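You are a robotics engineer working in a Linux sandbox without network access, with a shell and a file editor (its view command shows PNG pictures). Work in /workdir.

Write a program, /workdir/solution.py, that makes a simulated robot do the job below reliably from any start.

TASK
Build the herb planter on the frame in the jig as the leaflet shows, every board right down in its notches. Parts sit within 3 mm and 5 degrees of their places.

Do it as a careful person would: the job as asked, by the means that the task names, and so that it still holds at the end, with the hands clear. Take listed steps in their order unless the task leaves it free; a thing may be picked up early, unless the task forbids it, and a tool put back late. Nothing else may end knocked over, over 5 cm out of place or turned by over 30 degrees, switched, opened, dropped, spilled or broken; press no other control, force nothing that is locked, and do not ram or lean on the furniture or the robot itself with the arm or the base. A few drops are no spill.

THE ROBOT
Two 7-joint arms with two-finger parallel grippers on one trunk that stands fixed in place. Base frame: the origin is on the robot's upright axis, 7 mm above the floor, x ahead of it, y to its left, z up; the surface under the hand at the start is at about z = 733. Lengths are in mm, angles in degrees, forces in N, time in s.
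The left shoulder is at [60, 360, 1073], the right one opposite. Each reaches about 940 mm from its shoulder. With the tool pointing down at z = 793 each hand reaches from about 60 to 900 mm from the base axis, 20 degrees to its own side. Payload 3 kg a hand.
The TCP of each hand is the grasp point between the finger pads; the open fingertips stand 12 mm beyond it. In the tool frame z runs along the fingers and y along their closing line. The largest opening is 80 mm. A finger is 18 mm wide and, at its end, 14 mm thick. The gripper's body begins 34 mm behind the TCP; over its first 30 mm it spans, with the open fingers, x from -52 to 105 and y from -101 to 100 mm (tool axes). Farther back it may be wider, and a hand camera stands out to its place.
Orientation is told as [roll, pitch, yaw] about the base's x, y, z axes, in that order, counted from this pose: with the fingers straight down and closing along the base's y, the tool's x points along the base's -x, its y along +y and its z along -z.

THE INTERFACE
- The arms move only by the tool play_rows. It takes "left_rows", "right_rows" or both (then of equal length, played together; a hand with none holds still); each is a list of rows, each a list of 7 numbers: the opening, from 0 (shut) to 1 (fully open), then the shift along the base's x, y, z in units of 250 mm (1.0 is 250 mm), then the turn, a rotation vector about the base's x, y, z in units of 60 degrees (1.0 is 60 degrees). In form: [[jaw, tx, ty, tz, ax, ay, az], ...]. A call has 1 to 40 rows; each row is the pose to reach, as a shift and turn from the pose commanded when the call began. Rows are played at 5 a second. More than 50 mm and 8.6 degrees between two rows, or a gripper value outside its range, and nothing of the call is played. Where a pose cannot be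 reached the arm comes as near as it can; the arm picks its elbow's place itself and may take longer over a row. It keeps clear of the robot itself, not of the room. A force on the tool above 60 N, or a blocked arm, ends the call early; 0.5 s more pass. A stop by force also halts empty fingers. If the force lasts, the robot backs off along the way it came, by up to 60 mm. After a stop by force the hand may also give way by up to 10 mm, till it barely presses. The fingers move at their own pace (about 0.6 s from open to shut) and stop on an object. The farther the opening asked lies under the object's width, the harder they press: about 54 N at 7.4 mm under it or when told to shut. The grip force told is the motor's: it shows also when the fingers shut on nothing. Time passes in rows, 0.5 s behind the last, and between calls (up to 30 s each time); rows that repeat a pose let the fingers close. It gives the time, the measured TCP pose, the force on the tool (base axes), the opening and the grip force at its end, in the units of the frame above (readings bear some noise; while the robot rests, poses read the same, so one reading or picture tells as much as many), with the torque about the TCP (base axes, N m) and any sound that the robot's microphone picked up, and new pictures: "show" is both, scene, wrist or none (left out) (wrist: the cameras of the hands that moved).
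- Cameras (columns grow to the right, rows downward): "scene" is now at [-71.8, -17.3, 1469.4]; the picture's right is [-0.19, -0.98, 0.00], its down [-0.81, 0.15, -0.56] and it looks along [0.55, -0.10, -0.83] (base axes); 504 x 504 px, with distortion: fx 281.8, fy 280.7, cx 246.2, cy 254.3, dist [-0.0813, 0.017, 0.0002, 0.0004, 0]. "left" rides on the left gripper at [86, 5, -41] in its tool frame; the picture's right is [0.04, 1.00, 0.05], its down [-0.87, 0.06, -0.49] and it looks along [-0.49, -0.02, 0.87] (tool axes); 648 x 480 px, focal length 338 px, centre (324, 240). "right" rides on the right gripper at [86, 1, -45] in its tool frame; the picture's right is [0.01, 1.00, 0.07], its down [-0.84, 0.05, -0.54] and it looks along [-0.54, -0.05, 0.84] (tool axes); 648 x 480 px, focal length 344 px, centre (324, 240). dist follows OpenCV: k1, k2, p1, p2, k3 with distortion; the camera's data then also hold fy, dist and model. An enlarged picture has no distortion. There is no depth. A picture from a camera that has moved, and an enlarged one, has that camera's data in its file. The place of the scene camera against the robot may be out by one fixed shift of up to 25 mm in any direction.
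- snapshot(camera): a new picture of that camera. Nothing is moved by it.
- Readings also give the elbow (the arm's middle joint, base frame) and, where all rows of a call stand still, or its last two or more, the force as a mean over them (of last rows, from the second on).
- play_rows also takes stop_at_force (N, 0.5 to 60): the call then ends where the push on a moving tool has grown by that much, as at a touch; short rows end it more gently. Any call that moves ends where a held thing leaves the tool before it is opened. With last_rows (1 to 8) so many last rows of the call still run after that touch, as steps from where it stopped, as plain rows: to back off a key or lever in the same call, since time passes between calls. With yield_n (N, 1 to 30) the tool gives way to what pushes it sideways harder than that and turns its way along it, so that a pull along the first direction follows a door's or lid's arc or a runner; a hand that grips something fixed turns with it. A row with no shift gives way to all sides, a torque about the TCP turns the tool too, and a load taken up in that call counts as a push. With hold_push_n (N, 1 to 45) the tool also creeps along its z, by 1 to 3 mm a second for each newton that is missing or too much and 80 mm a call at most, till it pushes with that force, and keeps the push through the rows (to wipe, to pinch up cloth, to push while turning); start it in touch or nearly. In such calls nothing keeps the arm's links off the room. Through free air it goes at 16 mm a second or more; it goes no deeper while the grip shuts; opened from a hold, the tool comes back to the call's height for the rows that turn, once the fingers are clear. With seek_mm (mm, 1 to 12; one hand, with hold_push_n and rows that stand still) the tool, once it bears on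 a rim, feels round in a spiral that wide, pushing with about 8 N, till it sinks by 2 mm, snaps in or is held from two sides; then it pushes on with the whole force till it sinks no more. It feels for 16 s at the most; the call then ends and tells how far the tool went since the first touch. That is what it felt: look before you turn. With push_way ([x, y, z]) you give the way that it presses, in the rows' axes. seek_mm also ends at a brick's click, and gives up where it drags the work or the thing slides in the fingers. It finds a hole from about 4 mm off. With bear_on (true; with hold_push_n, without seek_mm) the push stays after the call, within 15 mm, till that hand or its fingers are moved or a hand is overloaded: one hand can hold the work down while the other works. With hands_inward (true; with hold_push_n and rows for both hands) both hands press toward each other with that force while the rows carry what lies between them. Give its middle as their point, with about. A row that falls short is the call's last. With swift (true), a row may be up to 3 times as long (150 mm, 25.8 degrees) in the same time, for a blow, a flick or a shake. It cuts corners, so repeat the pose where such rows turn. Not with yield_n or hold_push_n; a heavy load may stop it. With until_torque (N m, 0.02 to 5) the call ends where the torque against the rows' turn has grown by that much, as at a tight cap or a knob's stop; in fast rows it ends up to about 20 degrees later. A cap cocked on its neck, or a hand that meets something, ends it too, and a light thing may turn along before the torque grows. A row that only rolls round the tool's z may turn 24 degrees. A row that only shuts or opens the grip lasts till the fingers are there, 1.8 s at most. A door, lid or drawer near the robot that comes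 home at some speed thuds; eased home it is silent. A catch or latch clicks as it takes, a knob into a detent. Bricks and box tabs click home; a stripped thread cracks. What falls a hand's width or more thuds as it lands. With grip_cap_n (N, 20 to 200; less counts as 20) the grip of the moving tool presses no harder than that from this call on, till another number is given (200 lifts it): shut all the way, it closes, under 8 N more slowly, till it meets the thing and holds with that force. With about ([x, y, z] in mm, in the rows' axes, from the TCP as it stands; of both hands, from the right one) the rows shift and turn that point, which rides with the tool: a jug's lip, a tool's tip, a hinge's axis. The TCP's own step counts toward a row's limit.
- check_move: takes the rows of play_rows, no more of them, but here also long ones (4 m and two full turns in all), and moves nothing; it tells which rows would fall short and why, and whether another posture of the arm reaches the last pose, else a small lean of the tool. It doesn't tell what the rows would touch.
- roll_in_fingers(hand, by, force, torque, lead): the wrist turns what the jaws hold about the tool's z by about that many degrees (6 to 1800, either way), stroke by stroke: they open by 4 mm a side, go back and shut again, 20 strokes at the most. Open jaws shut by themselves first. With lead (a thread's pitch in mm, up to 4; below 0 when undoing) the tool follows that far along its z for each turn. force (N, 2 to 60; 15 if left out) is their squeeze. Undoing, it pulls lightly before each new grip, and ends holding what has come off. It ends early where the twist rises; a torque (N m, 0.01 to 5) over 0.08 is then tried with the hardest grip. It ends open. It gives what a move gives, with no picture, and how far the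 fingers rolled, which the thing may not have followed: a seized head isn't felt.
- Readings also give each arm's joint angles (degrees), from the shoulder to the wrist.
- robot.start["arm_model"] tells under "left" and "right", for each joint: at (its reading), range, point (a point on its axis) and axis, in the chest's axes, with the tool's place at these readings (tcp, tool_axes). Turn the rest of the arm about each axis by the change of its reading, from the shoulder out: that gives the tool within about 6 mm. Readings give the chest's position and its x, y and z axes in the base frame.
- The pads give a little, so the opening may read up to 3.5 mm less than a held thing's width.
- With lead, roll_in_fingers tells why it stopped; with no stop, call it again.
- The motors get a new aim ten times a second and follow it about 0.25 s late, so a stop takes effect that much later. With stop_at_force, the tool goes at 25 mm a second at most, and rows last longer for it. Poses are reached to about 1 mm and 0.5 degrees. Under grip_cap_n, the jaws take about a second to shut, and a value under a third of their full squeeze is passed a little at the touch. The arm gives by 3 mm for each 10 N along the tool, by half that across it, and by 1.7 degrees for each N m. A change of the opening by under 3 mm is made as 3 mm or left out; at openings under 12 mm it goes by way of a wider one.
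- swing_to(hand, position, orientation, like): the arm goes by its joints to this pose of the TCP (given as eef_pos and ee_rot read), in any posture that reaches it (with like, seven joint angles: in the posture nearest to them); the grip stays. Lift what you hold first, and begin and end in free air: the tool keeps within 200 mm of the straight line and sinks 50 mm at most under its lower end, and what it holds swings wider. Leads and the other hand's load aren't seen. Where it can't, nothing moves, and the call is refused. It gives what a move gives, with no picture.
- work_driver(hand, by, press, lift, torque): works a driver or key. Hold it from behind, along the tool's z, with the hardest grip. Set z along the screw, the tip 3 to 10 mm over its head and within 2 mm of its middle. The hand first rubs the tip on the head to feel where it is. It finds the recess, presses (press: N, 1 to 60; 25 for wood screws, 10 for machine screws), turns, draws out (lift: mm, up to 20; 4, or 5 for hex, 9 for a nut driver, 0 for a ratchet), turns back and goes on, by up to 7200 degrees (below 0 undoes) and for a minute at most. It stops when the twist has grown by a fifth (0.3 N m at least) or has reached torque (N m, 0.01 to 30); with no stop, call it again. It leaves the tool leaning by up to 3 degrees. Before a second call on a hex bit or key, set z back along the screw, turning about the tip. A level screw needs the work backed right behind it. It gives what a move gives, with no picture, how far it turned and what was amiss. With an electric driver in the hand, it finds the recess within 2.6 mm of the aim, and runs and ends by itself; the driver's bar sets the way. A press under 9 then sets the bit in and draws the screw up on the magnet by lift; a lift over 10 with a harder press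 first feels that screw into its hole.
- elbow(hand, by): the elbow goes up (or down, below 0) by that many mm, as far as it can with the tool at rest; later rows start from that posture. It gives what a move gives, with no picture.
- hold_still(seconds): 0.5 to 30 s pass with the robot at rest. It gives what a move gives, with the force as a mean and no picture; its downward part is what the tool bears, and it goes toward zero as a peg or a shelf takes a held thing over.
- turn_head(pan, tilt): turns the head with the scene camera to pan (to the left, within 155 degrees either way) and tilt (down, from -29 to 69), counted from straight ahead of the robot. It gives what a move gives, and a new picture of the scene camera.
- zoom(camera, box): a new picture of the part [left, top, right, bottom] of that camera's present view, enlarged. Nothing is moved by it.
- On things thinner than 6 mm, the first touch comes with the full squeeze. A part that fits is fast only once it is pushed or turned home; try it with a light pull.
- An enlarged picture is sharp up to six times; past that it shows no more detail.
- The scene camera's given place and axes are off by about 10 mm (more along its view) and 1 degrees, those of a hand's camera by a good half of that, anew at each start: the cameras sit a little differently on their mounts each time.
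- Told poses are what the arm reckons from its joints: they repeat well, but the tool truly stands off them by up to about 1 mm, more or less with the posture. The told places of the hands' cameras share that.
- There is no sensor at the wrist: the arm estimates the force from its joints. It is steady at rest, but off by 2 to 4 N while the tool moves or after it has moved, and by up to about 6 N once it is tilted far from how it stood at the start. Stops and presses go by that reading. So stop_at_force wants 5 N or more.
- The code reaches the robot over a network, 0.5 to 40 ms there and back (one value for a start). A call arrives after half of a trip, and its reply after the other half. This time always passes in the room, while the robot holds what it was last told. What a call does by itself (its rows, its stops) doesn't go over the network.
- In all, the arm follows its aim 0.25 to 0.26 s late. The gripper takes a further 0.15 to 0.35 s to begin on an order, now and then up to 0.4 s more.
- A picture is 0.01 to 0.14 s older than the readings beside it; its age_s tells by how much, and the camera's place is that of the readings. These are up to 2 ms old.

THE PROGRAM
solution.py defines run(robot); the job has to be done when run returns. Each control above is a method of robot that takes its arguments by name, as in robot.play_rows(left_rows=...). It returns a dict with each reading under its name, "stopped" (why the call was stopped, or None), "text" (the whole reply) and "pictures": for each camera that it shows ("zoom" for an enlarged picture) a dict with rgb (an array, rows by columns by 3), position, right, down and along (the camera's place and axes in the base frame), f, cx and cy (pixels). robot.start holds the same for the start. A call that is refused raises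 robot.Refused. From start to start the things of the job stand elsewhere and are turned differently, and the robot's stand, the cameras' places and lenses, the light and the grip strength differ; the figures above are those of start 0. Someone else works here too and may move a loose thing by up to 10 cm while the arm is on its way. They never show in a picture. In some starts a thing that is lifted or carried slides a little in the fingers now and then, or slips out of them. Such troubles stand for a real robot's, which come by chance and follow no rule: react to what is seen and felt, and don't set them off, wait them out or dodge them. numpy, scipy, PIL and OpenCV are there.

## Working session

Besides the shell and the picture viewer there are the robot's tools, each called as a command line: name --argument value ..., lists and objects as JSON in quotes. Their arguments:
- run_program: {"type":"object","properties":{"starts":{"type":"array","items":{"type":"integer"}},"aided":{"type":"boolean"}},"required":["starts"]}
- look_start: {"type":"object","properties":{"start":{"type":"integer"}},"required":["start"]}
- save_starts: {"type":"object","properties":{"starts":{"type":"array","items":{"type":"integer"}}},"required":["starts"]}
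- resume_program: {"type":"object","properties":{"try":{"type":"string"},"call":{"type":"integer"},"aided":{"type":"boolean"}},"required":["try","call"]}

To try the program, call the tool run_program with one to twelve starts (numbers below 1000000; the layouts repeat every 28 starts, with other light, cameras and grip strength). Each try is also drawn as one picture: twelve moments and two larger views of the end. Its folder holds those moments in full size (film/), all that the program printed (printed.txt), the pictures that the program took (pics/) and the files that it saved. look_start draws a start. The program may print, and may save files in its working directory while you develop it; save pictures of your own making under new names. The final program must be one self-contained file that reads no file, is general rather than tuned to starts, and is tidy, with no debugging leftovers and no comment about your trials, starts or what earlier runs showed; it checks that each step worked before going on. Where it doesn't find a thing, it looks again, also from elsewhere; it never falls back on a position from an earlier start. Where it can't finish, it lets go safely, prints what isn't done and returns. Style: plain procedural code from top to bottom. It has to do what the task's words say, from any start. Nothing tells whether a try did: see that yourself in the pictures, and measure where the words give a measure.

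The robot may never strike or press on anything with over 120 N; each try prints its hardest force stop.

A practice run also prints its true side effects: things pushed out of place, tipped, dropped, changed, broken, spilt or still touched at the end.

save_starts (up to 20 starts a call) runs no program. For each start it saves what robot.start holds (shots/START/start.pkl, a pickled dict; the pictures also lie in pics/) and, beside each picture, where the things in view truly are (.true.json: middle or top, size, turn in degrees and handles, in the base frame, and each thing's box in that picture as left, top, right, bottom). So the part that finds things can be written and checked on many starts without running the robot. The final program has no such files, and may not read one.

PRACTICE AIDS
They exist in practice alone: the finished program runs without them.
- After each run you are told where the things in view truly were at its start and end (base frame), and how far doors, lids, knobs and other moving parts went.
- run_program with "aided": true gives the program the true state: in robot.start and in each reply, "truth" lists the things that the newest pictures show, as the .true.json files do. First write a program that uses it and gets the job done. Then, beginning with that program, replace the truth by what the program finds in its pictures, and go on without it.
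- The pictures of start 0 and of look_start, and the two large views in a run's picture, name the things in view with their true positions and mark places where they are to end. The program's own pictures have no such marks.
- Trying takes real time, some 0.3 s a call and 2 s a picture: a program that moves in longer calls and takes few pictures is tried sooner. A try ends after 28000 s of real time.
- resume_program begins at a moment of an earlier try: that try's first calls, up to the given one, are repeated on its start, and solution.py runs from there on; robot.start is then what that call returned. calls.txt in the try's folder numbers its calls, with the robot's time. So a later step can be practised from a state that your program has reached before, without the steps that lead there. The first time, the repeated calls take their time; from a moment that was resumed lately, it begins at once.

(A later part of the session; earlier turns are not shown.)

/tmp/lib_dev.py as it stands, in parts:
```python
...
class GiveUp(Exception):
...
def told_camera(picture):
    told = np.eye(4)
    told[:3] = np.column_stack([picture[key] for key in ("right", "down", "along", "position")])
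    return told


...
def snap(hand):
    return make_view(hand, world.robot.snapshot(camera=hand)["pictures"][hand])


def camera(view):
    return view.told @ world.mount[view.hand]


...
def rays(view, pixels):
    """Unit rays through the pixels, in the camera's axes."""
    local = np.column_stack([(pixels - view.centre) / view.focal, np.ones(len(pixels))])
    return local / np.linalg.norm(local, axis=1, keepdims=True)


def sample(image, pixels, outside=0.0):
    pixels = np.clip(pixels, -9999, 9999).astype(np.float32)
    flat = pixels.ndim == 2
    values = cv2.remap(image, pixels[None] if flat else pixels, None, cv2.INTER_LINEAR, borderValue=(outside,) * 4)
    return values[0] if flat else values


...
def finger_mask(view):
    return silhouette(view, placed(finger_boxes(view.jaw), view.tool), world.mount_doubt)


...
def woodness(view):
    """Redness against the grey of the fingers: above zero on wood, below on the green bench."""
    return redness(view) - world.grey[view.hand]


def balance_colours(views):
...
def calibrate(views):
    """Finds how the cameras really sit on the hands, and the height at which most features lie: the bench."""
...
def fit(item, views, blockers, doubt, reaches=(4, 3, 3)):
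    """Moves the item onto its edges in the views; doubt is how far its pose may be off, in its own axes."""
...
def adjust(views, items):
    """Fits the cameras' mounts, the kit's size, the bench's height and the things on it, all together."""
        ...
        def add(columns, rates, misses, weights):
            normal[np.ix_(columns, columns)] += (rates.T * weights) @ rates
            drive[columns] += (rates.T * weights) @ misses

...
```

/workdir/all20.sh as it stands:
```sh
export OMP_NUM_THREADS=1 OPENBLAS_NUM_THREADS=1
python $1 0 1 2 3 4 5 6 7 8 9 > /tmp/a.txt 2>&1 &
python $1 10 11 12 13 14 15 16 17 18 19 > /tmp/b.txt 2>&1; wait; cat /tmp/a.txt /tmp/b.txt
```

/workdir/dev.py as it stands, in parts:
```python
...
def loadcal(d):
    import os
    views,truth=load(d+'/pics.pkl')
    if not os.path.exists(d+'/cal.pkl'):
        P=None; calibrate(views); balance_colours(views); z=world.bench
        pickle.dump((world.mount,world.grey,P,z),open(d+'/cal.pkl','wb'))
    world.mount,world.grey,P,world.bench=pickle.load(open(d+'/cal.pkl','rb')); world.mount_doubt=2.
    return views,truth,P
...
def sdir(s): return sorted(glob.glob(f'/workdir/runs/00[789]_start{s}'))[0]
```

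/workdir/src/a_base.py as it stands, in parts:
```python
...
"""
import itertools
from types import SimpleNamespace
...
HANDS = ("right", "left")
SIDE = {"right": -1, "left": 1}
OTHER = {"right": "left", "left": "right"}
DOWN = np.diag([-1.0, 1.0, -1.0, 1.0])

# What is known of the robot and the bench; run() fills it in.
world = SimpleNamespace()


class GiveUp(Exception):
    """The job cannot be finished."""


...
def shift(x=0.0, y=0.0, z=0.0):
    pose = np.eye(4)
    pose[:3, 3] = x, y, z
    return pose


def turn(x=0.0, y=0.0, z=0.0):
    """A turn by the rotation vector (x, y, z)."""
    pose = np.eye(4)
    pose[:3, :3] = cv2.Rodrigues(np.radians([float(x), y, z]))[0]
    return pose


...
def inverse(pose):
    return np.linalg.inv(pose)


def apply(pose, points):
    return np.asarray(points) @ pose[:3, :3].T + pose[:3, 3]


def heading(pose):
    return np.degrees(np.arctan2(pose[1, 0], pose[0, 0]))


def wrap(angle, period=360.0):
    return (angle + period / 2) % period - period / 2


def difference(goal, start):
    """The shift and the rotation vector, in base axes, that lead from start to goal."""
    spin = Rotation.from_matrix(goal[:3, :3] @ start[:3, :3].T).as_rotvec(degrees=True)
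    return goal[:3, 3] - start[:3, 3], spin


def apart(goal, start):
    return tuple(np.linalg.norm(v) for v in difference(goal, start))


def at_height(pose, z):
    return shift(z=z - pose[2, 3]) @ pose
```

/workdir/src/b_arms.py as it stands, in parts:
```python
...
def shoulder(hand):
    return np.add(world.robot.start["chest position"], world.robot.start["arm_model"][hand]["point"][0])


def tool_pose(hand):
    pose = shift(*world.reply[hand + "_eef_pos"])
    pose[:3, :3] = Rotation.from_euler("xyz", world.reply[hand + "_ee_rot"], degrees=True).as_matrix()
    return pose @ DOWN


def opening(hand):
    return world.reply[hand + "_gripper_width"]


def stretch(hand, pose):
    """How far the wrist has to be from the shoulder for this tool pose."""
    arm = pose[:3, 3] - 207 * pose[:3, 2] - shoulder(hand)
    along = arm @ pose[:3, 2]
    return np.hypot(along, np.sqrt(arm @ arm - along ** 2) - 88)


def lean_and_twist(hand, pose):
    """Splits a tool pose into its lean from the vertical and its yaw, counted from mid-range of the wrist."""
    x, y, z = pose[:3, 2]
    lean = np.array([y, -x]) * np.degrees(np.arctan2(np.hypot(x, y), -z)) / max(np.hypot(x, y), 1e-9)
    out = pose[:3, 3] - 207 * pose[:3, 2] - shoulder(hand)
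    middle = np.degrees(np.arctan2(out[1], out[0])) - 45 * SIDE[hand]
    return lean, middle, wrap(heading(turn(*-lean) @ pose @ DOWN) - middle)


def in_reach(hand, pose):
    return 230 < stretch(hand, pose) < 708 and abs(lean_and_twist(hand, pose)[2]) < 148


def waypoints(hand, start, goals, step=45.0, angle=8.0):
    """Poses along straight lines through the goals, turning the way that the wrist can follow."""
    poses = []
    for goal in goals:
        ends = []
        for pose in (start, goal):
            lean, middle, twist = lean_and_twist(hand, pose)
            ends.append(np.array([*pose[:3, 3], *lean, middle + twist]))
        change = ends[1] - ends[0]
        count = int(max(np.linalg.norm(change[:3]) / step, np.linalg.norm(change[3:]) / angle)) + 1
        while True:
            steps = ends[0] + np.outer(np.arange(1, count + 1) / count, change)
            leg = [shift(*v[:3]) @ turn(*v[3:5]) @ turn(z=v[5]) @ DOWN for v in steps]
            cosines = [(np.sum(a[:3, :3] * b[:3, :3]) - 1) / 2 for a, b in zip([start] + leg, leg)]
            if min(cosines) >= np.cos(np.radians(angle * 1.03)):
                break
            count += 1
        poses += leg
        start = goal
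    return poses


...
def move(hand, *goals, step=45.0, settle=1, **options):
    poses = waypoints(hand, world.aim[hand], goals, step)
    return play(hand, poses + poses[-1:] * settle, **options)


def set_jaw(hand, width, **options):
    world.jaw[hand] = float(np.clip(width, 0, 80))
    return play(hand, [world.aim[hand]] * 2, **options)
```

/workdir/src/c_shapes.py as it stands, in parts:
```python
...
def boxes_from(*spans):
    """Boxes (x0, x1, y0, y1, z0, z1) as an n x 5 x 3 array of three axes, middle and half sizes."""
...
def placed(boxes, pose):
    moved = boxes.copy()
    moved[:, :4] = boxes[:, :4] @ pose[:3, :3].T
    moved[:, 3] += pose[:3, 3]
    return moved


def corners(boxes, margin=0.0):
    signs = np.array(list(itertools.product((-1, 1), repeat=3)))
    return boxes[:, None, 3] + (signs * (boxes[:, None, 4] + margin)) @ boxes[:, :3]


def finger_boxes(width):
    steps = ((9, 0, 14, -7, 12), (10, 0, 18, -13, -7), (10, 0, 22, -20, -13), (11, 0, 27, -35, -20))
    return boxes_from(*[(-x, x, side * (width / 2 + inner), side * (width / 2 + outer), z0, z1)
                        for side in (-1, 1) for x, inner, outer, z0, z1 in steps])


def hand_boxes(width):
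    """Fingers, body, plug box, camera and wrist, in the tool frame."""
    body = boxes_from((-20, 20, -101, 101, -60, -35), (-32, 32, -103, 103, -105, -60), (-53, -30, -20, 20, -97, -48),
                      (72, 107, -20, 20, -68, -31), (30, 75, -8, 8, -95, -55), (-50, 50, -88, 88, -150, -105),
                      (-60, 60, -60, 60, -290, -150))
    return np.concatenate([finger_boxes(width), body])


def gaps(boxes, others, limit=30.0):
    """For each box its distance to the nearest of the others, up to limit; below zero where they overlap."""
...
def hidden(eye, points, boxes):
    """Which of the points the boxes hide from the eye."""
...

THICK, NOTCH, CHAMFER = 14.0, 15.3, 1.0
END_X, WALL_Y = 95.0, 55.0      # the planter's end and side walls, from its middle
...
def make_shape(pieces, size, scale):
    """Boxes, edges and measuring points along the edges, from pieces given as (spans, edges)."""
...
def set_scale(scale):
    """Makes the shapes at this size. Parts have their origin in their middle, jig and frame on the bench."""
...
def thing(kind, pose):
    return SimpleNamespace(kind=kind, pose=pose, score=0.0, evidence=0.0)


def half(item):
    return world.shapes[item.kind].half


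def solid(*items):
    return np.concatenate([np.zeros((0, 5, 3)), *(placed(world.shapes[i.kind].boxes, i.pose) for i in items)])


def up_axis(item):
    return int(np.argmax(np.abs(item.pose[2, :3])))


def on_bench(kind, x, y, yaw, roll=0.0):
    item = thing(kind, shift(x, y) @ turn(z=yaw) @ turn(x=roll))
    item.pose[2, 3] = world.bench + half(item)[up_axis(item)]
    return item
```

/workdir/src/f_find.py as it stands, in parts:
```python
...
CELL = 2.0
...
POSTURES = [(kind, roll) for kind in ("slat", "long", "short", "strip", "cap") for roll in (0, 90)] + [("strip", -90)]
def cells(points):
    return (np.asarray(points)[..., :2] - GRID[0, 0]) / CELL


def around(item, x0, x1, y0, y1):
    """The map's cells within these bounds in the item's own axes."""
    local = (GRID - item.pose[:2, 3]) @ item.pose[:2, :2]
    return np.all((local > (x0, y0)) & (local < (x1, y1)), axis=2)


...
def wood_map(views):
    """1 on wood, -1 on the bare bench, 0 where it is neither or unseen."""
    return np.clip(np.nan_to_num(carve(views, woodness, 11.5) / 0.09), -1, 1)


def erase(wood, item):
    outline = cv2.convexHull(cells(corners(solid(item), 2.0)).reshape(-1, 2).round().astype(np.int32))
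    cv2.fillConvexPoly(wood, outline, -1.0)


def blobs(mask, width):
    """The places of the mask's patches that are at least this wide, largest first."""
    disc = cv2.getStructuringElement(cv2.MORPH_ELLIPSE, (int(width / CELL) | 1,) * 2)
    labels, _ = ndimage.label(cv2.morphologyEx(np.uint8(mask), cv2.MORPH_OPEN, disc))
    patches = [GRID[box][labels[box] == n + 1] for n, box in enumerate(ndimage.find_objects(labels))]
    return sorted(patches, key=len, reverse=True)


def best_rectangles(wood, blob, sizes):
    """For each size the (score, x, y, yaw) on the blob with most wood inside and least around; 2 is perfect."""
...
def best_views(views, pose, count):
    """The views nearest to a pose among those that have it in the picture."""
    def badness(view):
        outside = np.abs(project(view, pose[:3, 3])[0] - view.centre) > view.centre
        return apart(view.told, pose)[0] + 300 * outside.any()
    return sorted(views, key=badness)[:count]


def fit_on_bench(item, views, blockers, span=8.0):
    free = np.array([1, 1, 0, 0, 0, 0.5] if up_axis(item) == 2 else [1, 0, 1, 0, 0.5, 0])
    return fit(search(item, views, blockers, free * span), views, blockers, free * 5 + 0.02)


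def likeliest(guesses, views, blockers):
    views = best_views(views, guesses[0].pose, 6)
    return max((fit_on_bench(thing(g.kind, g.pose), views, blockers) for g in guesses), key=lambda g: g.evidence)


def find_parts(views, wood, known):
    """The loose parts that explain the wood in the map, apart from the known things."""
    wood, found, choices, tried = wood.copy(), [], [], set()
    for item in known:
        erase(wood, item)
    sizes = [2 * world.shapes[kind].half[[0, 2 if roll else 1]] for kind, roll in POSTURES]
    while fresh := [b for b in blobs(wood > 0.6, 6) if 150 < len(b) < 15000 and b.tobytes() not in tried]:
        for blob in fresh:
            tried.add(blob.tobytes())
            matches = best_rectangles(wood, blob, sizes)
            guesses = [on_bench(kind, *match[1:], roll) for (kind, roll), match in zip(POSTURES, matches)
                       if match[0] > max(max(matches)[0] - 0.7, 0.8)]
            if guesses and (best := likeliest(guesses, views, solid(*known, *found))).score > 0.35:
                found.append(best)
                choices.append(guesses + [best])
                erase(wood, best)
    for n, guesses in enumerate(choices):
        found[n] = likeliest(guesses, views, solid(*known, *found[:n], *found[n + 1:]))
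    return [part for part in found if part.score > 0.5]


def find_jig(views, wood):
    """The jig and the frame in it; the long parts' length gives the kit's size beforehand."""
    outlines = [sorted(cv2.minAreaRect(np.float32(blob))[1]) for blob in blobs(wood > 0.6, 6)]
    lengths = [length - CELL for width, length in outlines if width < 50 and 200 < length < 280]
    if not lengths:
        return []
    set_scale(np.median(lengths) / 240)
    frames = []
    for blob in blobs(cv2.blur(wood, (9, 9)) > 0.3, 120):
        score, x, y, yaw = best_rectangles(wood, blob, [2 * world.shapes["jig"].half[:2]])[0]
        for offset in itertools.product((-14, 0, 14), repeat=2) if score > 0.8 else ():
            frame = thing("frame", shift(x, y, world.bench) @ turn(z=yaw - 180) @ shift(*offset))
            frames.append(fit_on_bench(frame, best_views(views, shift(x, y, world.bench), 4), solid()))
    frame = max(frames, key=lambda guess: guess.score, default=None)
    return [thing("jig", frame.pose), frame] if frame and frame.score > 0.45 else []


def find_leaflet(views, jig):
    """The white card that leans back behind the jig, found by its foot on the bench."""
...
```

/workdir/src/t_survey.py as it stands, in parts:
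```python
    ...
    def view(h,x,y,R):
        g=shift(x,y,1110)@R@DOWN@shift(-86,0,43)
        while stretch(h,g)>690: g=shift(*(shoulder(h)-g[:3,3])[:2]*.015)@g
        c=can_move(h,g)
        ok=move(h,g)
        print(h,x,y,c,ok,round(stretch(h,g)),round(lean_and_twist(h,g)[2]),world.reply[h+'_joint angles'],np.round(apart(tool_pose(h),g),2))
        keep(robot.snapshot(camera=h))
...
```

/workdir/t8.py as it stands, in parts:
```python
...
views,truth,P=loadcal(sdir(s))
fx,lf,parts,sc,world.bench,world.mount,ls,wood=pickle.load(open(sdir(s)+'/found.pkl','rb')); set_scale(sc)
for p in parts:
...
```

```bash
cd /workdir && python - <<'E'
p='src/f_find.py'; s=open(p).read()
a=s.index('def likeliest'); b=s.index('def find_jig')
s=s[:a]+'''def ranked(guesses, views, blockers):
    """The guesses fitted to the views, the likeliest first."""
    views = best_views(views, guesses[0].pose, 6)
    return sorted((fit_on_bench(guess, views, blockers) for guess in guesses), key=lambda guess: -guess.evidence)


def find_parts(views, wood, known):
    """The loose parts that explain the wood in the map, apart from the known things."""
    wood, choices, tried = wood.copy(), [], set()
    for item in known:
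        erase(wood, item)
    sizes = [2 * world.shapes[kind].half[[0, 2 if roll else 1]] for kind, roll in POSTURES]
    while fresh := [b for b in blobs(wood > 0.6, 6) if 150 < len(b) < 15000 and b.tobytes() not in tried]:
        for blob in fresh:
            tried.add(blob.tobytes())
            matches = zip(POSTURES, best_rectangles(wood, blob, sizes))
            guesses = [on_bench(kind, *place, roll) for (kind, roll), (score, *place) in matches if score > 0.75]
            if guesses and (guesses := ranked(guesses, views, solid(*known, *(c[0] for c in choices))))[0].score > 0.35:
                choices.append(guesses[:4])
                erase(wood, guesses[0])
    for guesses in choices:
        guesses[:] = ranked(guesses, views, solid(*known, *(c[0] for c in choices if c is not guesses)))
    return [guesses[0] for guesses in choices if guesses[0].score > 0.5]


'''+s[b:]
s=s.replace("frame.score > 0.45","frame.score > 0.35")
open(p,'w').write(s)

p='src/b_arms.py'; s=open(p).read()
a=s.index('def lean_and_twist'); b=s.index('def in_reach')
s=s[:a]+'''def lean_and_twist(hand, pose):
    """Splits a tool pose into a lean from the vertical, the yaw at the wrist's mid-range, and the yaw beyond that."""
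    x, y, z = pose[:3, 2]
    lean = np.array([y, -x, 0]) * np.degrees(np.arctan2(np.hypot(x, y), -z)) / max(np.hypot(x, y), 1e-9)
    out = pose[:3, 3] - 207 * pose[:3, 2] - shoulder(hand)
    middle = np.degrees(np.arctan2(out[1], out[0])) - 45 * SIDE[hand]
    yaw = heading(turn(*-lean) @ pose @ DOWN)
    return apply(turn(z=-yaw), lean)[:2], middle, wrap(yaw - middle)


'''+s[b:]
s=s.replace("shift(*v[:3]) @ turn(*v[3:5]) @ turn(z=v[5]) @ DOWN","shift(*v[:3]) @ turn(z=v[5]) @ turn(*v[3:5]) @ DOWN")
open(p,'w').write(s)
p='src/c_shapes.py'; s=open(p).read()
s=s.replace('''def on_bench(''','''def level_pose(item):
    """The item's pose, rolled about its length until z points up."""
    return max((item.pose @ turn(x=roll) for roll in (0, 90, 180, 270)), key=lambda pose: pose[2, 2])


def symmetries(kind):
    turns = [np.eye(4), turn(z=180)]
    return turns if kind == "strip" else turns + [turn(x=180), turn(y=180)]


def right_way_up(item):
    return up_axis(item) == 2 and (item.kind != "strip" or item.pose[2, 2] > 0)


def on_bench(''')
open(p,'w').write(s)
E
cat > src/g_survey.py <<'E'


# ---------------------------------------------------------------- surveying the bench

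def park(hand):
    """Takes the hand up and back to its own side, out of the other one's way."""
    home = shift(330, 400 * SIDE[hand], 1070) @ turn(z=-60 * SIDE[hand]) @ DOWN
    if apart(home, world.aim[hand])[0] > 10:
        move(hand, at_height(world.aim[hand], max(world.aim[hand][2, 3], 1020)), home)


def look_from(hand, x, y, turned):
    """A view with the camera high over (x, y), or as near to that as the arm reaches."""
    goal = shift(x, y, 1110) @ turned @ DOWN @ shift(*-world.bracket[hand][:3, 3])
    while stretch(hand, goal) > 690:
        goal = shift(*0.015 * (shoulder(hand) - goal[:3, 3])[:2]) @ goal
    move(hand, goal)
    return snap(hand)


def sweep(stations):
    """Views of the bench at these y: out along its near half, back along its far half."""
    views = []
    for hand in HANDS:
        park(hand)
    for hand, side in SIDE.items():
        ys = sorted((y for y in stations if y * side > 0), key=abs)
        near = [(470, y, turn(x=side * (10 if n % 2 else -10)) @ turn(y=25)) for n, y in enumerate(ys)]
        across = [(610, y, turn(z=-90 * side) @ turn(y=10)) for y in ys]
        far = [(760, y, turn(z=-side * min(180, 218 - abs(y) / 11)) @ turn(y=36)) for y in reversed(ys)]
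        world.jaw[hand] = 80.0
        views += [look_from(hand, *place) for place in near + across[-1:] + far + across[:-1][:1]]
        park(hand)
    return views


def stations_near(y):
    return [station for station in range(-770, 771, 140) if abs(station - y) < 520]


def list_loose_parts(views):
    """Notes the loose parts in the views, no more of a kind than are still needed, and the bare bench."""
    wood = np.where(around(world.jig, -660, 660, -395, 420), wood_map(views), 0)
    parts = sorted(find_parts(views, wood, world.fixed + world.built), key=lambda part: -part.score)
    world.loose = []
    for kind, count in KIT.items():
        world.loose += of_kind(kind, parts)[:count - len(of_kind(kind, world.built))]
    for part in world.loose:
        erase(wood, part)
    world.bare = ndimage.distance_transform_edt(cv2.medianBlur(np.uint8(wood < -0.3), 5)) * CELL
    world.just_surveyed = True
    note('loose',[len(of_kind(k,world.loose)) for k in KIT],np.sort([p.score for p in world.loose])[:3]) #DBG


def first_survey():
    """Calibrates the cameras and finds the bench, the jig, the leaflet and the parts."""
    middle = range(-350, 351, 140)
    views = sweep(middle)
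    for further in ([], [-490, -280, -140, 140, 280]):
        views += sweep(further)
        calibrate(views)
        balance_colours(views)
        if found := find_jig(views, wood_map(views)):
            break
    else:
        raise GiveUp("the jig was not found")
    world.jig, world.frame = found
    views += sweep(set(stations_near(world.jig.pose[1, 3])) - set(middle))
    world.fixed = found + find_leaflet(views, world.jig)
    list_loose_parts(views)
    adjust(views, found + world.loose)


def survey_again():
    list_loose_parts(sweep(stations_near(world.jig.pose[1, 3])))


def surprising(view, part):
    """Whether the view shows, around the part, wood where none is known or bare bench where a part should be."""
    rows, columns = np.mgrid[3:view.rgb.shape[0]:6, 3:view.rgb.shape[1]:6]
    eye = camera(view)[:3, 3]
    ways = rays(view, np.column_stack([columns.ravel(), rows.ravel()])) @ camera(view)[:3, :3].T
    points = eye + ways * (world.bench - eye[2]) / np.minimum(ways[:, 2:], -0.05)
    grown, shrunk = solid(*world.fixed, *world.built, *world.loose), solid(*world.loose)
    grown[:, 4] += 2.5
    shrunk[:, 4] -= 1.5
    wood = woodness(view)[rows, columns].ravel()
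    wrong = (wood > 0.12) & ~hidden(eye, points, grown) | (wood < -0.03) & hidden(eye, points, shrunk)
    wrong &= np.all(np.abs(apply(inverse(level_pose(part)), points)[:, :2]) < (half(part)[0] + 40, 110), axis=1)
    return ndimage.binary_opening(wrong.reshape(rows.shape) & ~finger_mask(view)[rows, columns], np.ones((4, 4))).sum() > 40
E
cat > src/h_plan.py <<'E'


# ---------------------------------------------------------------- planning

def of_kind(kind, items):
    return [item for item in items if item.kind == kind]


def without(part, items):
    return [item for item in items if item is not part]


def planter_seats():
    """The places of all parts, in the leaflet's order."""
    places = [("slat", x, 0, 27.9, 90) for x in (-60, 0, 60)]
    for course in range(6):
        z = 28 + COURSE * course
        places += [("short", side * END_X, 0, z, 90) if course % 2 else ("long", 0, side * WALL_Y, z, 0) for side in (1, -1)]
    for kind, z in (("strip", 28 + 5.5 * COURSE), ("cap", 28 + 5.5 * COURSE + 17.5)):
        places += [(kind, 0, side * WALL_Y, z, 0) for side in (1, -1)]
    return [thing(kind, world.frame.pose @ shift(*np.multiply(place, world.scale)) @ turn(z=yaw))
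            for kind, *place, yaw in places]


def obstacles(*items):
    """The bench, the fixed things, what is built, and these items."""
    bench = boxes_from((0, 1500, -1500, 1500, world.bench - 100, world.bench))
    return np.concatenate([bench, solid(*world.fixed, *world.built, *items)])


def hand_is_clear(tool, jaw, boxes, margin=0.0):
    room = gaps(placed(hand_boxes(jaw), tool), boxes, margin + 5) - margin
    return room[:8].min() > 1.2 and room[8:].min() > 4


def free_opening(tool, width, boxes):
    """The widest useful opening round a part of this width at which the hand touches nothing, or None."""
    if not hand_is_clear(tool, width + 3, boxes):
        return None
    return next(width + extra for extra in (16, 10, 6, 3) if hand_is_clear(tool, width + 2 * extra - 3, boxes))


@functools.cache
def grasps(kind, on_side):
    """Ways to take such a part from above, best first; tool is the tool's pose against the part's level pose."""
    shape = world.shapes[kind]
    length, across, height = shape.half[[0, 2, 1] if on_side else [0, 1, 2]]
    own = placed(shape.boxes, turn(x=90 * on_side))
    gaps_in_rim = {"long": [END_X], "short": [WALL_Y], "strip": [END_X, 55]}.get(kind, []) if on_side else []
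    offsets = [*np.arange(0, length - 16, 11.5 * world.scale), length - 9]
    offsets = [o for o in offsets if all(abs(o - at * world.scale) > 14 for at in gaps_in_rim)]
    deepest = min(18.0, 2 * height - 2.5)
    depths = [deepest] + [depth * world.scale - 1.5 for depth in (13, 8.1, 5.7) if depth < deepest]
    best_offset, best_pitch = (23, 20) if length > 100 else (0, 10) if length > 60 else (0, 0)
    found = []
    for offset, pitch, roll, depth in itertools.product({*offsets, *np.negative(offsets)}, range(-20, 41, 10),
                                                        (0, -6, 6, -11, 11), depths):
        tool = turn(x=roll) @ turn(y=pitch) @ DOWN
        tips = corners(placed(finger_boxes(2 * across + 6), tool))[..., 2].min(axis=1)[[0, 4]]
        tool = shift(-offset + 6 * np.sin(np.radians(pitch)), 0, height - depth - tips.min()) @ tool
        hold = depth - np.ptp(tips) - 6 * abs(np.sin(np.radians(pitch)))
        if hold > 2 and gaps(placed(hand_boxes(80)[8:], tool), own).min() > 5:
            cost = abs(offset - best_offset) / 30 + abs(pitch - best_pitch) / 15 + abs(roll) / 3 + 20 / hold
            found += [SimpleNamespace(tool=turn(z=yaw) @ tool, width=2 * across, cost=cost, hold=hold, square=not roll,
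                                      central=abs(offset) < 0.5 * length) for yaw in (0, 180)]
    return sorted(found, key=lambda grasp: grasp.cost)


def way_into_seat(hand, grip, seat):
    """The seat's pose, turned as the hand can best serve it with the part at grip in the tool frame; or None."""
    boxes = obstacles(*world.loose)
    ways = [(pose, pose @ inverse(grip)) for pose in (seat.pose @ turned for turned in symmetries(seat.kind))]
    ways = [(pose, tool) for pose, tool in ways
            if tool[2, 2] < -0.7 and in_reach(hand, tool) and hand_is_clear(tool, 2 * half(seat)[1] + 6, boxes, -1)]
    return min(ways, key=lambda way: strain(hand, way[1]), default=[None])[0]


def way_to_hand_over(giver, kind, grip):
    """The giver's pose, the part's pose and the taker's grasps for turning the part up between the hands; or None."""
    taker = OTHER[giver]
    station = shift(460, 0, world.bench + 190) @ turn(x=-45 * SIDE[taker])
    for turned in symmetries(kind):
        tool = station @ turned @ inverse(grip)
        if tool[2, 2] < -0.3 and in_reach(giver, tool):
            boxes = placed(hand_boxes(2 * world.shapes[kind].half[2] + 12), tool)
            for grasp in grasps(kind, False):
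                taking = station @ grasp.tool
                if (grasp.square and grasp.hold > 8 and in_reach(taker, taking)
                        and hand_is_clear(taking, grasp.width + 16, boxes, HAND_GAP)):
                    yield tool, station, grasp


def plan_pick(part, seat=None, others=None):
    """The best grasp of the part, preferring one that serves its next step; or None."""
    boxes = obstacles(*(without(part, world.loose) if others is None else others))
    level, best = level_pose(part), None
    hands = [hand for hand in HANDS if np.linalg.norm(part.pose[:3, 3] - shoulder(hand)) < 1080]
    for grasp, hand in itertools.product(grasps(part.kind, up_axis(part) == 1), hands):
        if best and (grasp.cost >= best.cost or others is not None):
            break
        tool = level @ grasp.tool
        if in_reach(hand, tool) and (jaw := free_opening(tool, grasp.width, boxes)):
            grip = inverse(tool) @ part.pose
            cost = grasp.cost + 6 / (jaw - grasp.width) + strain(hand, tool)
            if best and cost >= best.cost:
                continue
            if not right_way_up(part):
                serves = grasp.square and grasp.hold > 6 and any(way_to_hand_over(hand, part.kind, grip))
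            else:
                serves = not seat or (grasp.square and grasp.central and way_into_seat(hand, grip, seat) is not None)
            cost += 0 if serves else 4
            if not best or cost < best.cost:
                best = SimpleNamespace(hand=hand, part=part, grip=grip, jaw=jaw, width=grasp.width, cost=cost, serves=serves)
    return best


def plan_rake(part):
    """Hand, tool pose, opening and shift for drawing the part with the fingertips to where it can be taken; or None."""
    others = without(part, world.loose)
    boxes = obstacles(*others)
    size = half(part)[[0, 2, 1] if up_axis(part) == 1 else [0, 1, 2]]
    for yaw in (90, -90, 0, 180):
        frame = level_pose(part) @ turn(z=yaw)
        back, jaw = (size[1], min(80.0, size[0])) if yaw % 180 else (size[0], 0.0)
        pulls = [shift(*frame[:2, 0] * distance) for distance in range(10, 200, 10)]
        free = list(itertools.takewhile(lambda pull: gaps(placed(solid(part), pull), boxes[1:]).min() > 2, pulls))
        for hand, (pitch, flip) in itertools.product(HANDS, ((15, 0), (30, 0), (42, 0), (0, 180), (15, 180))):
            slant = np.radians(pitch)
            tool = (frame @ shift(-back - 3 - 6 * np.tan(slant), 0, min(0.4 * size[2], 9 - size[2])) @ turn(y=pitch)
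                    @ shift(-9, 0, 12) @ turn(z=flip) @ DOWN)
            if not (in_reach(hand, tool) and hand_is_clear(tool, jaw, boxes)):
                continue
            plans = []
            for pull in itertools.takewhile(lambda pull: hand_is_clear(pull @ tool, jaw, boxes), free):
                if len(plans) < 4 and in_reach(hand, pull @ tool):
                    if plan := plan_pick(thing(part.kind, pull @ part.pose), others=others):
                        plans.append((plan.cost - 0.2 * len(plans), pull))
            if plans:
                return hand, tool, jaw, min(plans, key=lambda plan: plan[0])[1]
    return None


def nearer_hand(pose):
    return "left" if pose[1, 3] > 0 else "right"


def free_spot(hand, next_hand):
    """The tool pose that sets the held part down, as it is now, on open bench that the next hand reaches too."""
    part = held_part(hand)
    lying = inverse(part.pose) @ level_pose(part)
    boxes = obstacles(*world.loose)
    keep_off = placed(boxes_from((-240, 240, -185, 900, 0, 100)), world.jig.pose)
    spots = apply(world.jig.pose, [(x, y, 0) for x in range(-500, 501, 25) for y in range(-330, 100, 25)])
    spots = [spot for spot in spots if all(290 < np.linalg.norm((spot - shoulder(h))[:2]) < 700 for h in (hand, next_hand))]
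    spots.sort(key=lambda spot: np.hypot(spot[0] - 450, spot[1] - 360 * SIDE[next_hand] * (hand == next_hand)))
    for room, spot, yaw in itertools.product((40, 22), spots, (0, 90, 45, 135)):
        place = shift(*spot) @ shift(z=half(part)[up_axis(part)]) @ turn(z=heading(world.jig.pose) + yaw)
        body = solid(thing(part.kind, place @ inverse(lying)))
        if (sample(np.float32(world.bare), cells(corners(body)).reshape(-1, 2)).min() > room
                and apply(inverse(world.jig.pose), corners(body))[..., 1].min() > -350
                and gaps(body, keep_off).min() > 0 and gaps(body, boxes[1:], 50).min() > room):
            tools = [place @ turn(z=flip) @ inverse(world.held[hand].pose @ lying) for flip in (0, 180)]
            tools = [tool for tool in tools if in_reach(hand, tool) and hand_is_clear(tool, opening(hand) + 16, boxes[1:])]
            if tools:
                return min(tools, key=lambda tool: strain(hand, tool))
    raise GiveUp("there is no free room on the bench")
E
python - <<'E'
p='/workdir/src/a_base.py'; s=open(p).read()
s=s.replace("import itertools","import functools\nimport itertools")
s=s.replace("\n# What is known","KIT = {\"slat\": 3, \"long\": 6, \"short\": 6, \"strip\": 2, \"cap\": 2}\nHAND_GAP = 10.0\n\n# What is known")
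open(p,'w').write(s)
p='/workdir/src/c_shapes.py'; s=open(p).read()
s=s.replace("THICK, NOTCH, CHAMFER = 14.0, 15.3, 1.0","THICK, NOTCH, CHAMFER, COURSE = 14.0, 15.3, 1.0, 20.0")
s=s.replace("def finger_boxes","@functools.cache\ndef finger_boxes").replace("def hand_boxes","@functools.cache\ndef hand_boxes")
open(p,'w').write(s)
p='/workdir/src/b_arms.py'; s=open(p).read()
s=s.replace('''def waypoints(''','''def strain(hand, pose):
    """Near 0 for a comfortable pose, about 1 at the end of the arm's or the wrist's range."""
    return (stretch(hand, pose) / 708) ** 12 + (lean_and_twist(hand, pose)[2] / 148) ** 4


def waypoints(''')
open(p,'w').write(s)
E
sed -i 's/fresh :=/fresh :=/' src/f_find.py; python --version; bash all20.sh t6.py | grep -v frame
```

```text
Python 3.13.15
   [3, 6, 6, 2, 2] [0.76 0.78 0.79]   err [-0.37 -0.32] [0.35 0.42] 1.0
   [3, 6, 6, 2, 2] [0.75 0.75 0.76]   err [-0.1  -1.13] [0.6  0.46] 1.9
   [3, 6, 6, 2, 2] [0.7  0.72 0.72]   err [-0.33 -0.22] [0.24 0.33] 0.8
   [3, 6, 6, 2, 2] [0.64 0.66 0.66]   err [ 0.34 -1.11] [0.58 0.52] 1.9
   [3, 6, 6, 2, 2] [0.77 0.77 0.8 ]   err [-0.6   0.05] [0.28 0.35] 1.4
   [3, 6, 6, 2, 2] [0.71 0.73 0.75]   err [-0.31 -0.51] [0.3  0.34] 1.1
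   [3, 6, 6, 2, 2] [0.7  0.72 0.74]   err [0.18 0.05] [0.28 0.47] 0.8
   [3, 6, 6, 2, 2] [0.77 0.77 0.78]   err [-0.34  0.37] [0.26 0.26] 0.8
   [3, 6, 6, 2, 3] [0.56 0.73 0.8 ]   err [-0.11  0.13] [0.22 0.21] 0.5
   [3, 6, 6, 2, 2] [0.68 0.7  0.7 ]   err [0.53 0.02] [0.56 0.45] 1.4
   [3, 6, 6, 2, 2] [0.72 0.72 0.73]   err [0.09 0.31] [0.37 0.47] 1.2
   [3, 6, 6, 2, 2] [0.72 0.74 0.77]   err [-0.19  0.32] [0.45 0.31] 0.8
   [3, 6, 6, 2, 2] [0.69 0.73 0.74]   err [-0.21  0.47] [0.37 0.49] 1.4
   [3, 6, 6, 2, 2] [0.73 0.73 0.74]   err [-0.34  0.12] [0.36 0.28] 0.9
   [3, 6, 6, 2, 2] [0.8  0.8  0.81]   err [0.15 0.18] [0.27 0.34] 0.8
   [3, 6, 6, 2, 2] [0.69 0.71 0.72]   err [-0.49 -0.03] [0.43 0.25] 1.2
   [3, 6, 6, 2, 2] [0.71 0.76 0.77]   err [0.19 0.17] [0.31 0.32] 0.8
   [3, 6, 6, 2, 2] [0.74 0.75 0.76]   err [0.08 0.26] [0.25 0.33] 0.8
   [3, 6, 6, 2, 2] [0.66 0.69 0.7 ]   err [-1.18 -0.23] [0.28 0.57] 1.6
   [3, 6, 6, 2, 2] [0.64 0.65 0.68]   err [0.23 0.06] [0.47 0.53] 1.0
```

```bash
cd /workdir && cat > src/i_act.py <<'E'


# ---------------------------------------------------------------- handling

def held_part(hand):
    return thing(world.held[hand].kind, tool_pose(hand) @ world.held[hand].pose)


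def go(hand, *goals, **options):
    """A move through free air that has to arrive, with what the hand holds."""
    if not move(hand, *goals, **options) or (world.held[hand] and opening(hand) < 5):
        raise Setback(f"the {hand} hand was stopped: {world.reply['stopped'] or 'out of reach'}")


def feel(hand, goal, force=9.0, step=5.0):
    """A slow move that ends at a touch; gives how far short of the goal the tool is."""
    way = difference(goal, world.aim[hand])[0]
    move(hand, goal, step=step, stop_at_force=force)
    note('feel',np.concatenate(difference(tool_pose(hand),goal)),world.reply[hand+'_wrist_force'],world.reply['stopped']) #DBG
    return difference(goal, tool_pose(hand))[0] @ way / np.linalg.norm(way)


def rise(hand, by, step=12.0):
    go(hand, shift(z=by) @ world.aim[hand], step=step, settle=0)


def travel(hand, goal):
    """Up, across above all that is on the bench and clear of the leaflet, and down to the goal."""
    if not world.held[OTHER[hand]]:
        park(OTHER[hand])
    top = corners(solid(world.frame, *world.built, *world.loose))[..., 2].max() + 35
    load = np.concatenate([hand_boxes(80), solid(*filter(None, [world.held[hand]]))])
    legs = []
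    for pose in (world.aim[hand], goal):
        above = shift(z=max(top - corners(placed(load, pose))[..., 2].min(), 0)) @ pose
        behind = max((inverse(world.jig.pose) @ pose)[1, 3] - 70, 0)
        legs.append([above, shift(*-behind * world.jig.pose[:3, 1]) @ above])
    go(hand, *legs[0], *legs[1][::-1], goal)


def confirm(hand, part):
    """Looks at the part again from close by, since it may have been moved."""
    view = snap(hand)
    seen = fit_on_bench(thing(part.kind, part.pose), [view], obstacles(*without(part, world.loose))[1:], 4.0)
    fresh, world.just_surveyed = world.just_surveyed, False
    note('confirm',part.kind,np.concatenate(difference(seen.pose,part.pose)),seen.score,surprising(view,part)) #DBG
    if seen.score < 0.35 or (not fresh and surprising(view, part)):
        raise Setback("things are not where they were")
    part.pose = seen.pose


def grip(hand, width):
    """Shuts the fingers; tells whether they hold something of this width."""
    set_jaw(hand, 0)
    note('grip',opening(hand),width,world.reply[hand+'_gripper_force'],world.reply[hand+'_wrist_force']) #DBG
    return -4.5 < opening(hand) - width < 3.5


def let_go(hand, extra):
    set_jaw(hand, opening(hand) + extra)
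    part, world.held[hand] = held_part(hand), None
    return part


def pick(plan):
    hand, part = plan.hand, plan.part
    note('PICK',hand,part.kind,up_axis(part),part.pose[:3,3],'grip',plan.grip[:3,3],'jaw',plan.jaw,'cost',plan.cost,plan.serves) #DBG
    world.jaw[hand] = plan.jaw
    travel(hand, shift(z=70) @ part.pose @ inverse(plan.grip))
    confirm(hand, part)
    tool = part.pose @ inverse(plan.grip)
    go(hand, shift(z=35) @ tool)
    if feel(hand, tool) > 2.5 or not grip(hand, plan.width):
        set_jaw(hand, plan.jaw)
        raise Setback("the part could not be gripped")
    world.held[hand] = thing(part.kind, plan.grip)
    world.loose = without(part, world.loose)
    rise(hand, 45)


def measure_grip(hand):
    """Finds how the part lies in the fingers now; gives the view."""
    view, held = snap(hand), world.held[hand]
    seen = thing(held.kind, view.tool @ held.pose)
    free = np.array([1, 0, 1, 0, 1, 0] if abs(held.pose[1, 1]) > 0.7 else [1, 1, 0, 0, 0, 1])
    fit(seen, [view], solid(), 0.5 + 2 * free, reaches=(12, 8, 5, 4))
    note('in hand',np.concatenate(difference(inverse(view.tool@held.pose)@seen.pose,np.eye(4))),seen.score) #DBG
    held.pose = inverse(view.tool) @ seen.pose
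    return view


def set_down(hand, next_hand):
    travel(hand, shift(z=50) @ free_spot(hand, next_hand))
    measure_grip(hand)
    tool = free_spot(hand, next_hand)
    note('SET DOWN',tool[:3,3]) #DBG
    travel(hand, shift(z=12) @ tool)
    feel(hand, shift(z=-1.5) @ tool, step=4.0)
    world.loose.append(let_go(hand, 16))
    rise(hand, 45, step=20.0)


def hand_over(giver):
    """Passes a part that lay on its side to the other hand, which takes it by its upper edge."""
    taker, kind = OTHER[giver], world.held[giver].kind
    tool, station, grasp = next(way_to_hand_over(giver, kind, world.held[giver].pose))
    note('HAND OVER',tool[:3,3],(station@grasp.tool)[:3,3],grasp.cost) #DBG
    travel(giver, tool)
    world.jaw[taker] = grasp.width + 16
    go(taker, station @ shift(z=70) @ grasp.tool)
    views = [measure_grip(giver), snap(taker)]
    part = thing(kind, min((held_part(giver).pose @ s for s in symmetries(kind)), key=lambda pose: apart(pose, station)[1]))
    fit(part, views[1:], placed(hand_boxes(opening(giver)), tool_pose(giver)), [2, 2, 2, 1, 1, 1], reaches=(10, 6, 4, 3))
    note('seen by taker',np.concatenate(difference(inverse(station)@part.pose,np.eye(4))),part.score) #DBG
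    go(taker, part.pose @ shift(z=28) @ grasp.tool)
    if feel(taker, part.pose @ grasp.tool) > 3 or not grip(taker, grasp.width):
        set_jaw(taker, grasp.width + 16)
        go(taker, part.pose @ shift(z=70) @ grasp.tool)
        raise Setback("the part could not be handed over")
    world.held[taker] = thing(kind, inverse(grasp.tool))
    let_go(giver, 12)
    go(giver, world.aim[giver] @ shift(z=-90), step=20.0)
    park(giver)
    return taker


def rake(part, hand, tool, jaw, pull):
    note('RAKE',hand,part.kind,tool[:3,3],tool[:3,2],pull[:3,3]) #DBG
    world.jaw[hand] = jaw
    against_part = inverse(part.pose) @ tool
    travel(hand, shift(z=60) @ tool)
    confirm(hand, part)
    tool = part.pose @ against_part
    go(hand, shift(z=25) @ tool)
    if feel(hand, tool) > 2.5 or feel(hand, pull @ tool, force=12.0) > 5:
        raise Setback("the part could not be drawn nearer")
    part.pose = shift(*-4 * pull[:3, 3] / np.linalg.norm(pull[:3, 3])) @ pull @ part.pose
    rise(hand, 60)
    fit_on_bench(part, [snap(hand)], obstacles(*without(part, world.loose))[1:])


def planter_offset(view, seat, blockers):
    """The shift from where the planter is known to be to where this view shows it."""
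    world.shapes["planter"] = joined([world.frame, *world.built], seat.pose)
    seen = fit(thing("planter", seat.pose), [view], np.concatenate([solid(world.jig), blockers]),
               [1, 1, 1, 0.1, 0.1, 0.3], reaches=(7, 5, 3, 3))
    note('planter',np.concatenate(difference(inverse(seat.pose)@seen.pose,np.eye(4))),seen.score) #DBG
    return seen.pose @ inverse(seat.pose)


def put_in(hand, seat):
    """Lowers the held part into the seat and lets go; tells whether it went down."""
    sink = {"slat": 8, "cap": 15.5}.get(seat.kind, 20) * world.scale
    for dx, dy in ((0, 0), (0, 0), (1, 0), (-1, 0), (0, 1), (0, -1)):
        for height in (sink + 45, sink + 12):
            if (place := way_into_seat(hand, world.held[hand].pose, seat)) is None:
                return False
            travel(hand, shift(z=height) @ place @ inverse(world.held[hand].pose))
            view = measure_grip(hand)
        place = planter_offset(view, seat, solid(held_part(hand))) @ place
        tool = place @ shift(dx, dy) @ inverse(world.held[hand].pose)
        note('hover',np.concatenate(difference(tool_pose(hand),world.aim[hand]))) #DBG
        go(hand, shift(z=sink + 4) @ tool, step=5.0)
        note('above',np.concatenate(difference(tool_pose(hand),shift(z=sink + 4) @ tool))) #DBG
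        if feel(hand, shift(z=-3) @ tool, force=14.0, step=3.0) < 4.5:
            let_go(hand, 9)
            rise(hand, 60)
            return True
        rise(hand, sink)
    return False


def check_seated(hand, seat):
    """Looks at the part that was just put in, and notes it as built only if it is down in its place."""
    view = snap(hand)
    offset = planter_offset(view, seat, solid(seat))
    seen = fit(thing(seat.kind, offset @ seat.pose), [view], obstacles()[1:], [2, 2, 2, 1, 2, 2], reaches=(7, 5, 3, 3))
    way, spin = difference(inverse(offset @ seat.pose) @ seen.pose, np.eye(4))
    note('SEATED',seat.kind,len(world.built),way,spin,seen.score) #DBG
    if seen.score < 0.35 or np.abs(way).max() > 2.2 or np.abs(spin).max() > 3:
        raise Setback("the part is not down in its place")
    world.built.append(thing(seat.kind, seat.pose @ shift(*way[:2]) @ turn(z=spin[2])))
E
cat > src/j_job.py <<'E'


# ---------------------------------------------------------------- the job

def bring(plan, seat=None):
    """Takes the part, turns it up if need be, and puts it into the seat, or else down nearer; tells if it is in."""
    pick(plan)
    hand = plan.hand
    if plan.serves and not right_way_up(plan.part):
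        hand = hand_over(hand)
    if seat and plan.serves and abs(inverse(world.held[hand].pose)[0, 3]) < 55 and put_in(hand, seat):
        check_seated(hand, seat)
        return True
    set_down(hand, nearer_hand((seat or world.frame).pose))
    return False


def free_up(part):
    """Brings out a part that is hard to get at, or else takes its nearest neighbour away."""
    if plan := plan_pick(part):
        bring(plan)
    elif stroke := plan_rake(part):
        rake(part, *stroke)
    else:
        neighbours = sorted(without(part, world.loose), key=lambda other: gaps(solid(other), solid(part), 200).min())
        if not (plan := next(filter(None, map(plan_pick, neighbours[:4])), None)):
            raise Setback(f"a {NAMES[part.kind]} cannot be reached")
        bring(plan)


def advance(seat):
    """Does the next thing that filling the seat takes; tells whether it is filled."""
    parts = of_kind(seat.kind, world.loose)
    if not parts:
        raise Setback(f"no {NAMES[seat.kind]} was found")
    plans = filter(None, (plan_pick(part, seat) for part in parts))
    plan = min(plans, key=lambda plan: plan.cost + apart(plan.part.pose, world.jig.pose)[0] / 25, default=None)
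    shut_in = [part for part in without(plan and plan.part, world.loose) if not plan_pick(part, others=[seat])]
    if plan and not shut_in:
        return bring(plan, seat)
    free_up(min(shut_in or parts, key=lambda part: part.pose[0, 3]))
    return False


def clear_hands():
    """Sets down what is still held, and parks both hands."""
    for hand in sorted(HANDS, key=lambda hand: bool(world.held[hand])):
        if world.held[hand] and opening(hand) > 5:
            set_down(hand, hand)
        world.held[hand] = None
        park(hand)


def fill(seat):
    for _ in range(16):
        checkpoint() #DBG
        try:
            if advance(seat):
                return
        except Setback as setback:
            print("Looking again:", setback)
            note('SETBACK',setback) #DBG
            clear_hands()
            survey_again()
    raise GiveUp(f"a {NAMES[seat.kind]} could not be fitted")


def run(robot):
    world.robot, world.reply = robot, robot.start
    world.aim = {hand: tool_pose(hand) for hand in HANDS}
    world.jaw = {hand: 80.0 for hand in HANDS}
    world.held = {hand: None for hand in HANDS}
    world.bracket = {hand: inverse(tool_pose(hand)) @ told_camera(robot.start["pictures"][hand]) for hand in HANDS}
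    world.mount, world.mount_doubt = {hand: np.eye(4) for hand in HANDS}, 9.0
    world.grey, world.shapes, world.built = {}, {}, []
    try:
        first_survey()
        build()
        print("The planter is built.")
    except GiveUp as reason:
        print(f"Not done: {reason}; {sum(KIT.values()) - len(world.built)} parts are not fitted.")
    clear_hands()


def build():
    for seat in planter_seats()[len(world.built):]:
        if seat.kind == "cap":
            seat.pose = at_height(world.built[-2].pose, seat.pose[2, 3])
        fill(seat)
E
python - <<'E'
p='/workdir/src/a_base.py'; s=open(p).read()
s=s.replace("HAND_GAP",'NAMES = {"slat": "floor slat", "long": "long board", "short": "short board", "strip": "dowelled strip", "cap": "cap rail"}\nHAND_GAP')
s=s.replace('class GiveUp','class Setback(Exception):\n    """A step did not work; it takes a new look at the bench."""\n\n\nclass GiveUp')
open(p,'w').write(s)
p='/workdir/src/c_shapes.py'; s=open(p).read()
s=s.replace('''def up_axis(''','''def joined(items, origin):
    """One shape made of the items, in the frame of origin."""
    items = [thing(item.kind, inverse(origin) @ item.pose) for item in items]
    shape = make_shape([([], apply(item.pose, world.shapes[item.kind].edges)) for item in items], (0, 0, 0), 1.0)
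    shape.boxes = solid(*items)
    return shape


def up_axis(''')
open(p,'w').write(s)
p='/workdir/src/b_arms.py'; s=open(p).read()
s=s.replace("    for goal in goals:\n        ends = []","    for goal in goals:\n        if goal is not goals[-1] and max(apart(goal, start)) < 1:\n            continue\n        ends = []")
open(p,'w').write(s)
p='/workdir/src/i_act.py'; s=open(p).read()
s=s.replace('''    if not world.held[OTHER[hand]]:
        park(OTHER[hand])
''','''    if not world.held[OTHER[hand]]:
        park(OTHER[hand])
    way, spin = difference(goal, world.aim[hand])
    if np.linalg.norm(way[:2]) < 12 and np.linalg.norm(spin) < 5:
        return go(hand, goal, step=20.0)
''')
s=s.replace("    go(hand, *legs[0]","    return go(hand, *legs[0]")
open(p,'w').write(s)
E
cat > t9.py <<'E'
# dry run of the planner with ideal actions
from dev import *
import dev
LOG=[]
dev.note=lambda *a:None; dev.checkpoint=lambda:None
TP={}
dev.tool_pose=lambda h:TP[h]; dev.opening=lambda h:world.jaw[h]
def desc(part,grip):
    t=inverse(level_pose(part))@part.pose@inverse(grip)
    if t[0,0]>0: t=turn(z=180)@t
    return f"o{-t[0,3]:.0f}p{np.degrees(np.arcsin(-t[0,2])):.0f}"+(f"r{np.degrees(np.arcsin(t[2,1])):.0f}" if abs(t[2,1])>.01 else '')
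def pick(plan):
    h=plan.hand; TP[h]=plan.part.pose@inverse(plan.grip); world.jaw[h]=plan.width
    world.held[h]=thing(plan.part.kind,plan.grip); world.loose=without(plan.part,world.loose)
    c=plan.cost-(0 if plan.serves else 4)
    LOG.append(f" {h[0].upper()}{plan.part.kind[:2]}"+(f"[{desc(plan.part,plan.grip)}j{plan.jaw-plan.width:.0f}c{c:.0f}]" if c>5.5 else ''))
def set_down(h,n):
    TP[h]=free_spot(h,n); world.loose.append(held_part(h)); world.held[h]=None; LOG.append('v')
def hand_over(g):
    t=OTHER[g]; k=world.held[g].kind
    tool,st,gr=next(way_to_hand_over(g,k,world.held[g].pose)); world.held[g]=None; world.held[t]=thing(k,inverse(gr.tool)); TP[t]=st@turn(x=45*SIDE[t])@gr.tool; world.jaw[t]=gr.width; LOG.append(f'H{abs(gr.tool[0,3]):.0f}'); return t
def rake(part,hand,tool,jaw,pull):
    part.pose=pull@part.pose; LOG.append(f' RAKE-{hand[0]}-{part.kind}{np.linalg.norm(pull[:3,3]):.0f}')
def put_in(h,seat):
    if way_into_seat(h,world.held[h].pose,seat) is None: return False
    world.held[h]=None; LOG.append('*'); return True
dev.pick,dev.set_down,dev.hand_over,dev.rake,dev.put_in=pick,set_down,hand_over,rake,put_in
dev.check_seated=lambda h,seat:world.built.append(seat)
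def boom(): raise GiveUp('setback')
dev.clear_hands=boom
for s in map(int,sys.argv[1:]):
    load(sdir(s)+'/pics.pkl'); grasps.cache_clear()
    fx,lf,parts,sc,world.bench,world.mount,ls,wood=pickle.load(open(sdir(s)+'/found.pkl','rb')); set_scale(sc); world.shapes['leaflet']=ls
    world.jig,world.frame=fx; world.fixed=fx+[lf]; world.built=[]; world.loose=sorted(parts,key=lambda p:-p.score)[:19]
    for p in world.loose: erase(wood,p)
    world.bare=ndimage.distance_transform_edt(cv2.medianBlur(np.uint8(wood<-.3),5))*CELL
    world.held={h:None for h in HANDS}; world.jaw={}
    LOG.clear(); t=time.time()
    try: build()
    except GiveUp as e: LOG.append(' GIVEUP '+str(e))
    print(s,round(time.time()-t),''.join(LOG))
E
bash all20.sh t9.py
```

```text
Traceback (most recent call last):
  File "/workdir/t9.py", line 32, in <module>
    load(sdir(s)+'/pics.pkl'); grasps.cache_clear()
    ~~~~^^^^^^^^^^^^^^^^^^^^^
  File "/workdir/dev.py", line 12, in load
    views=[]; world.reply=d[0]['read']; world.bracket={p['cam']:inverse(tool_pose(p['cam']))@told_camera(p) for p in d[1:3]}
                                                                        ~~~~~~~~~^^^^^^^^^^
  File "/workdir/t9.py", line 7, in <lambda>
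    dev.tool_pose=lambda h:TP[h]; dev.opening=lambda h:world.jaw[h]
                           ~~^^^
KeyError: 'right'
Traceback (most recent call last):
  File "/workdir/t9.py", line 32, in <module>
    load(sdir(s)+'/pics.pkl'); grasps.cache_clear()
    ~~~~^^^^^^^^^^^^^^^^^^^^^
  File "/workdir/dev.py", line 12, in load
    views=[]; world.reply=d[0]['read']; world.bracket={p['cam']:inverse(tool_pose(p['cam']))@told_camera(p) for p in d[1:3]}
                                                                        ~~~~~~~~~^^^^^^^^^^
  File "/workdir/t9.py", line 7, in <lambda>
    dev.tool_pose=lambda h:TP[h]; dev.opening=lambda h:world.jaw[h]
                           ~~^^^
KeyError: 'right'
```

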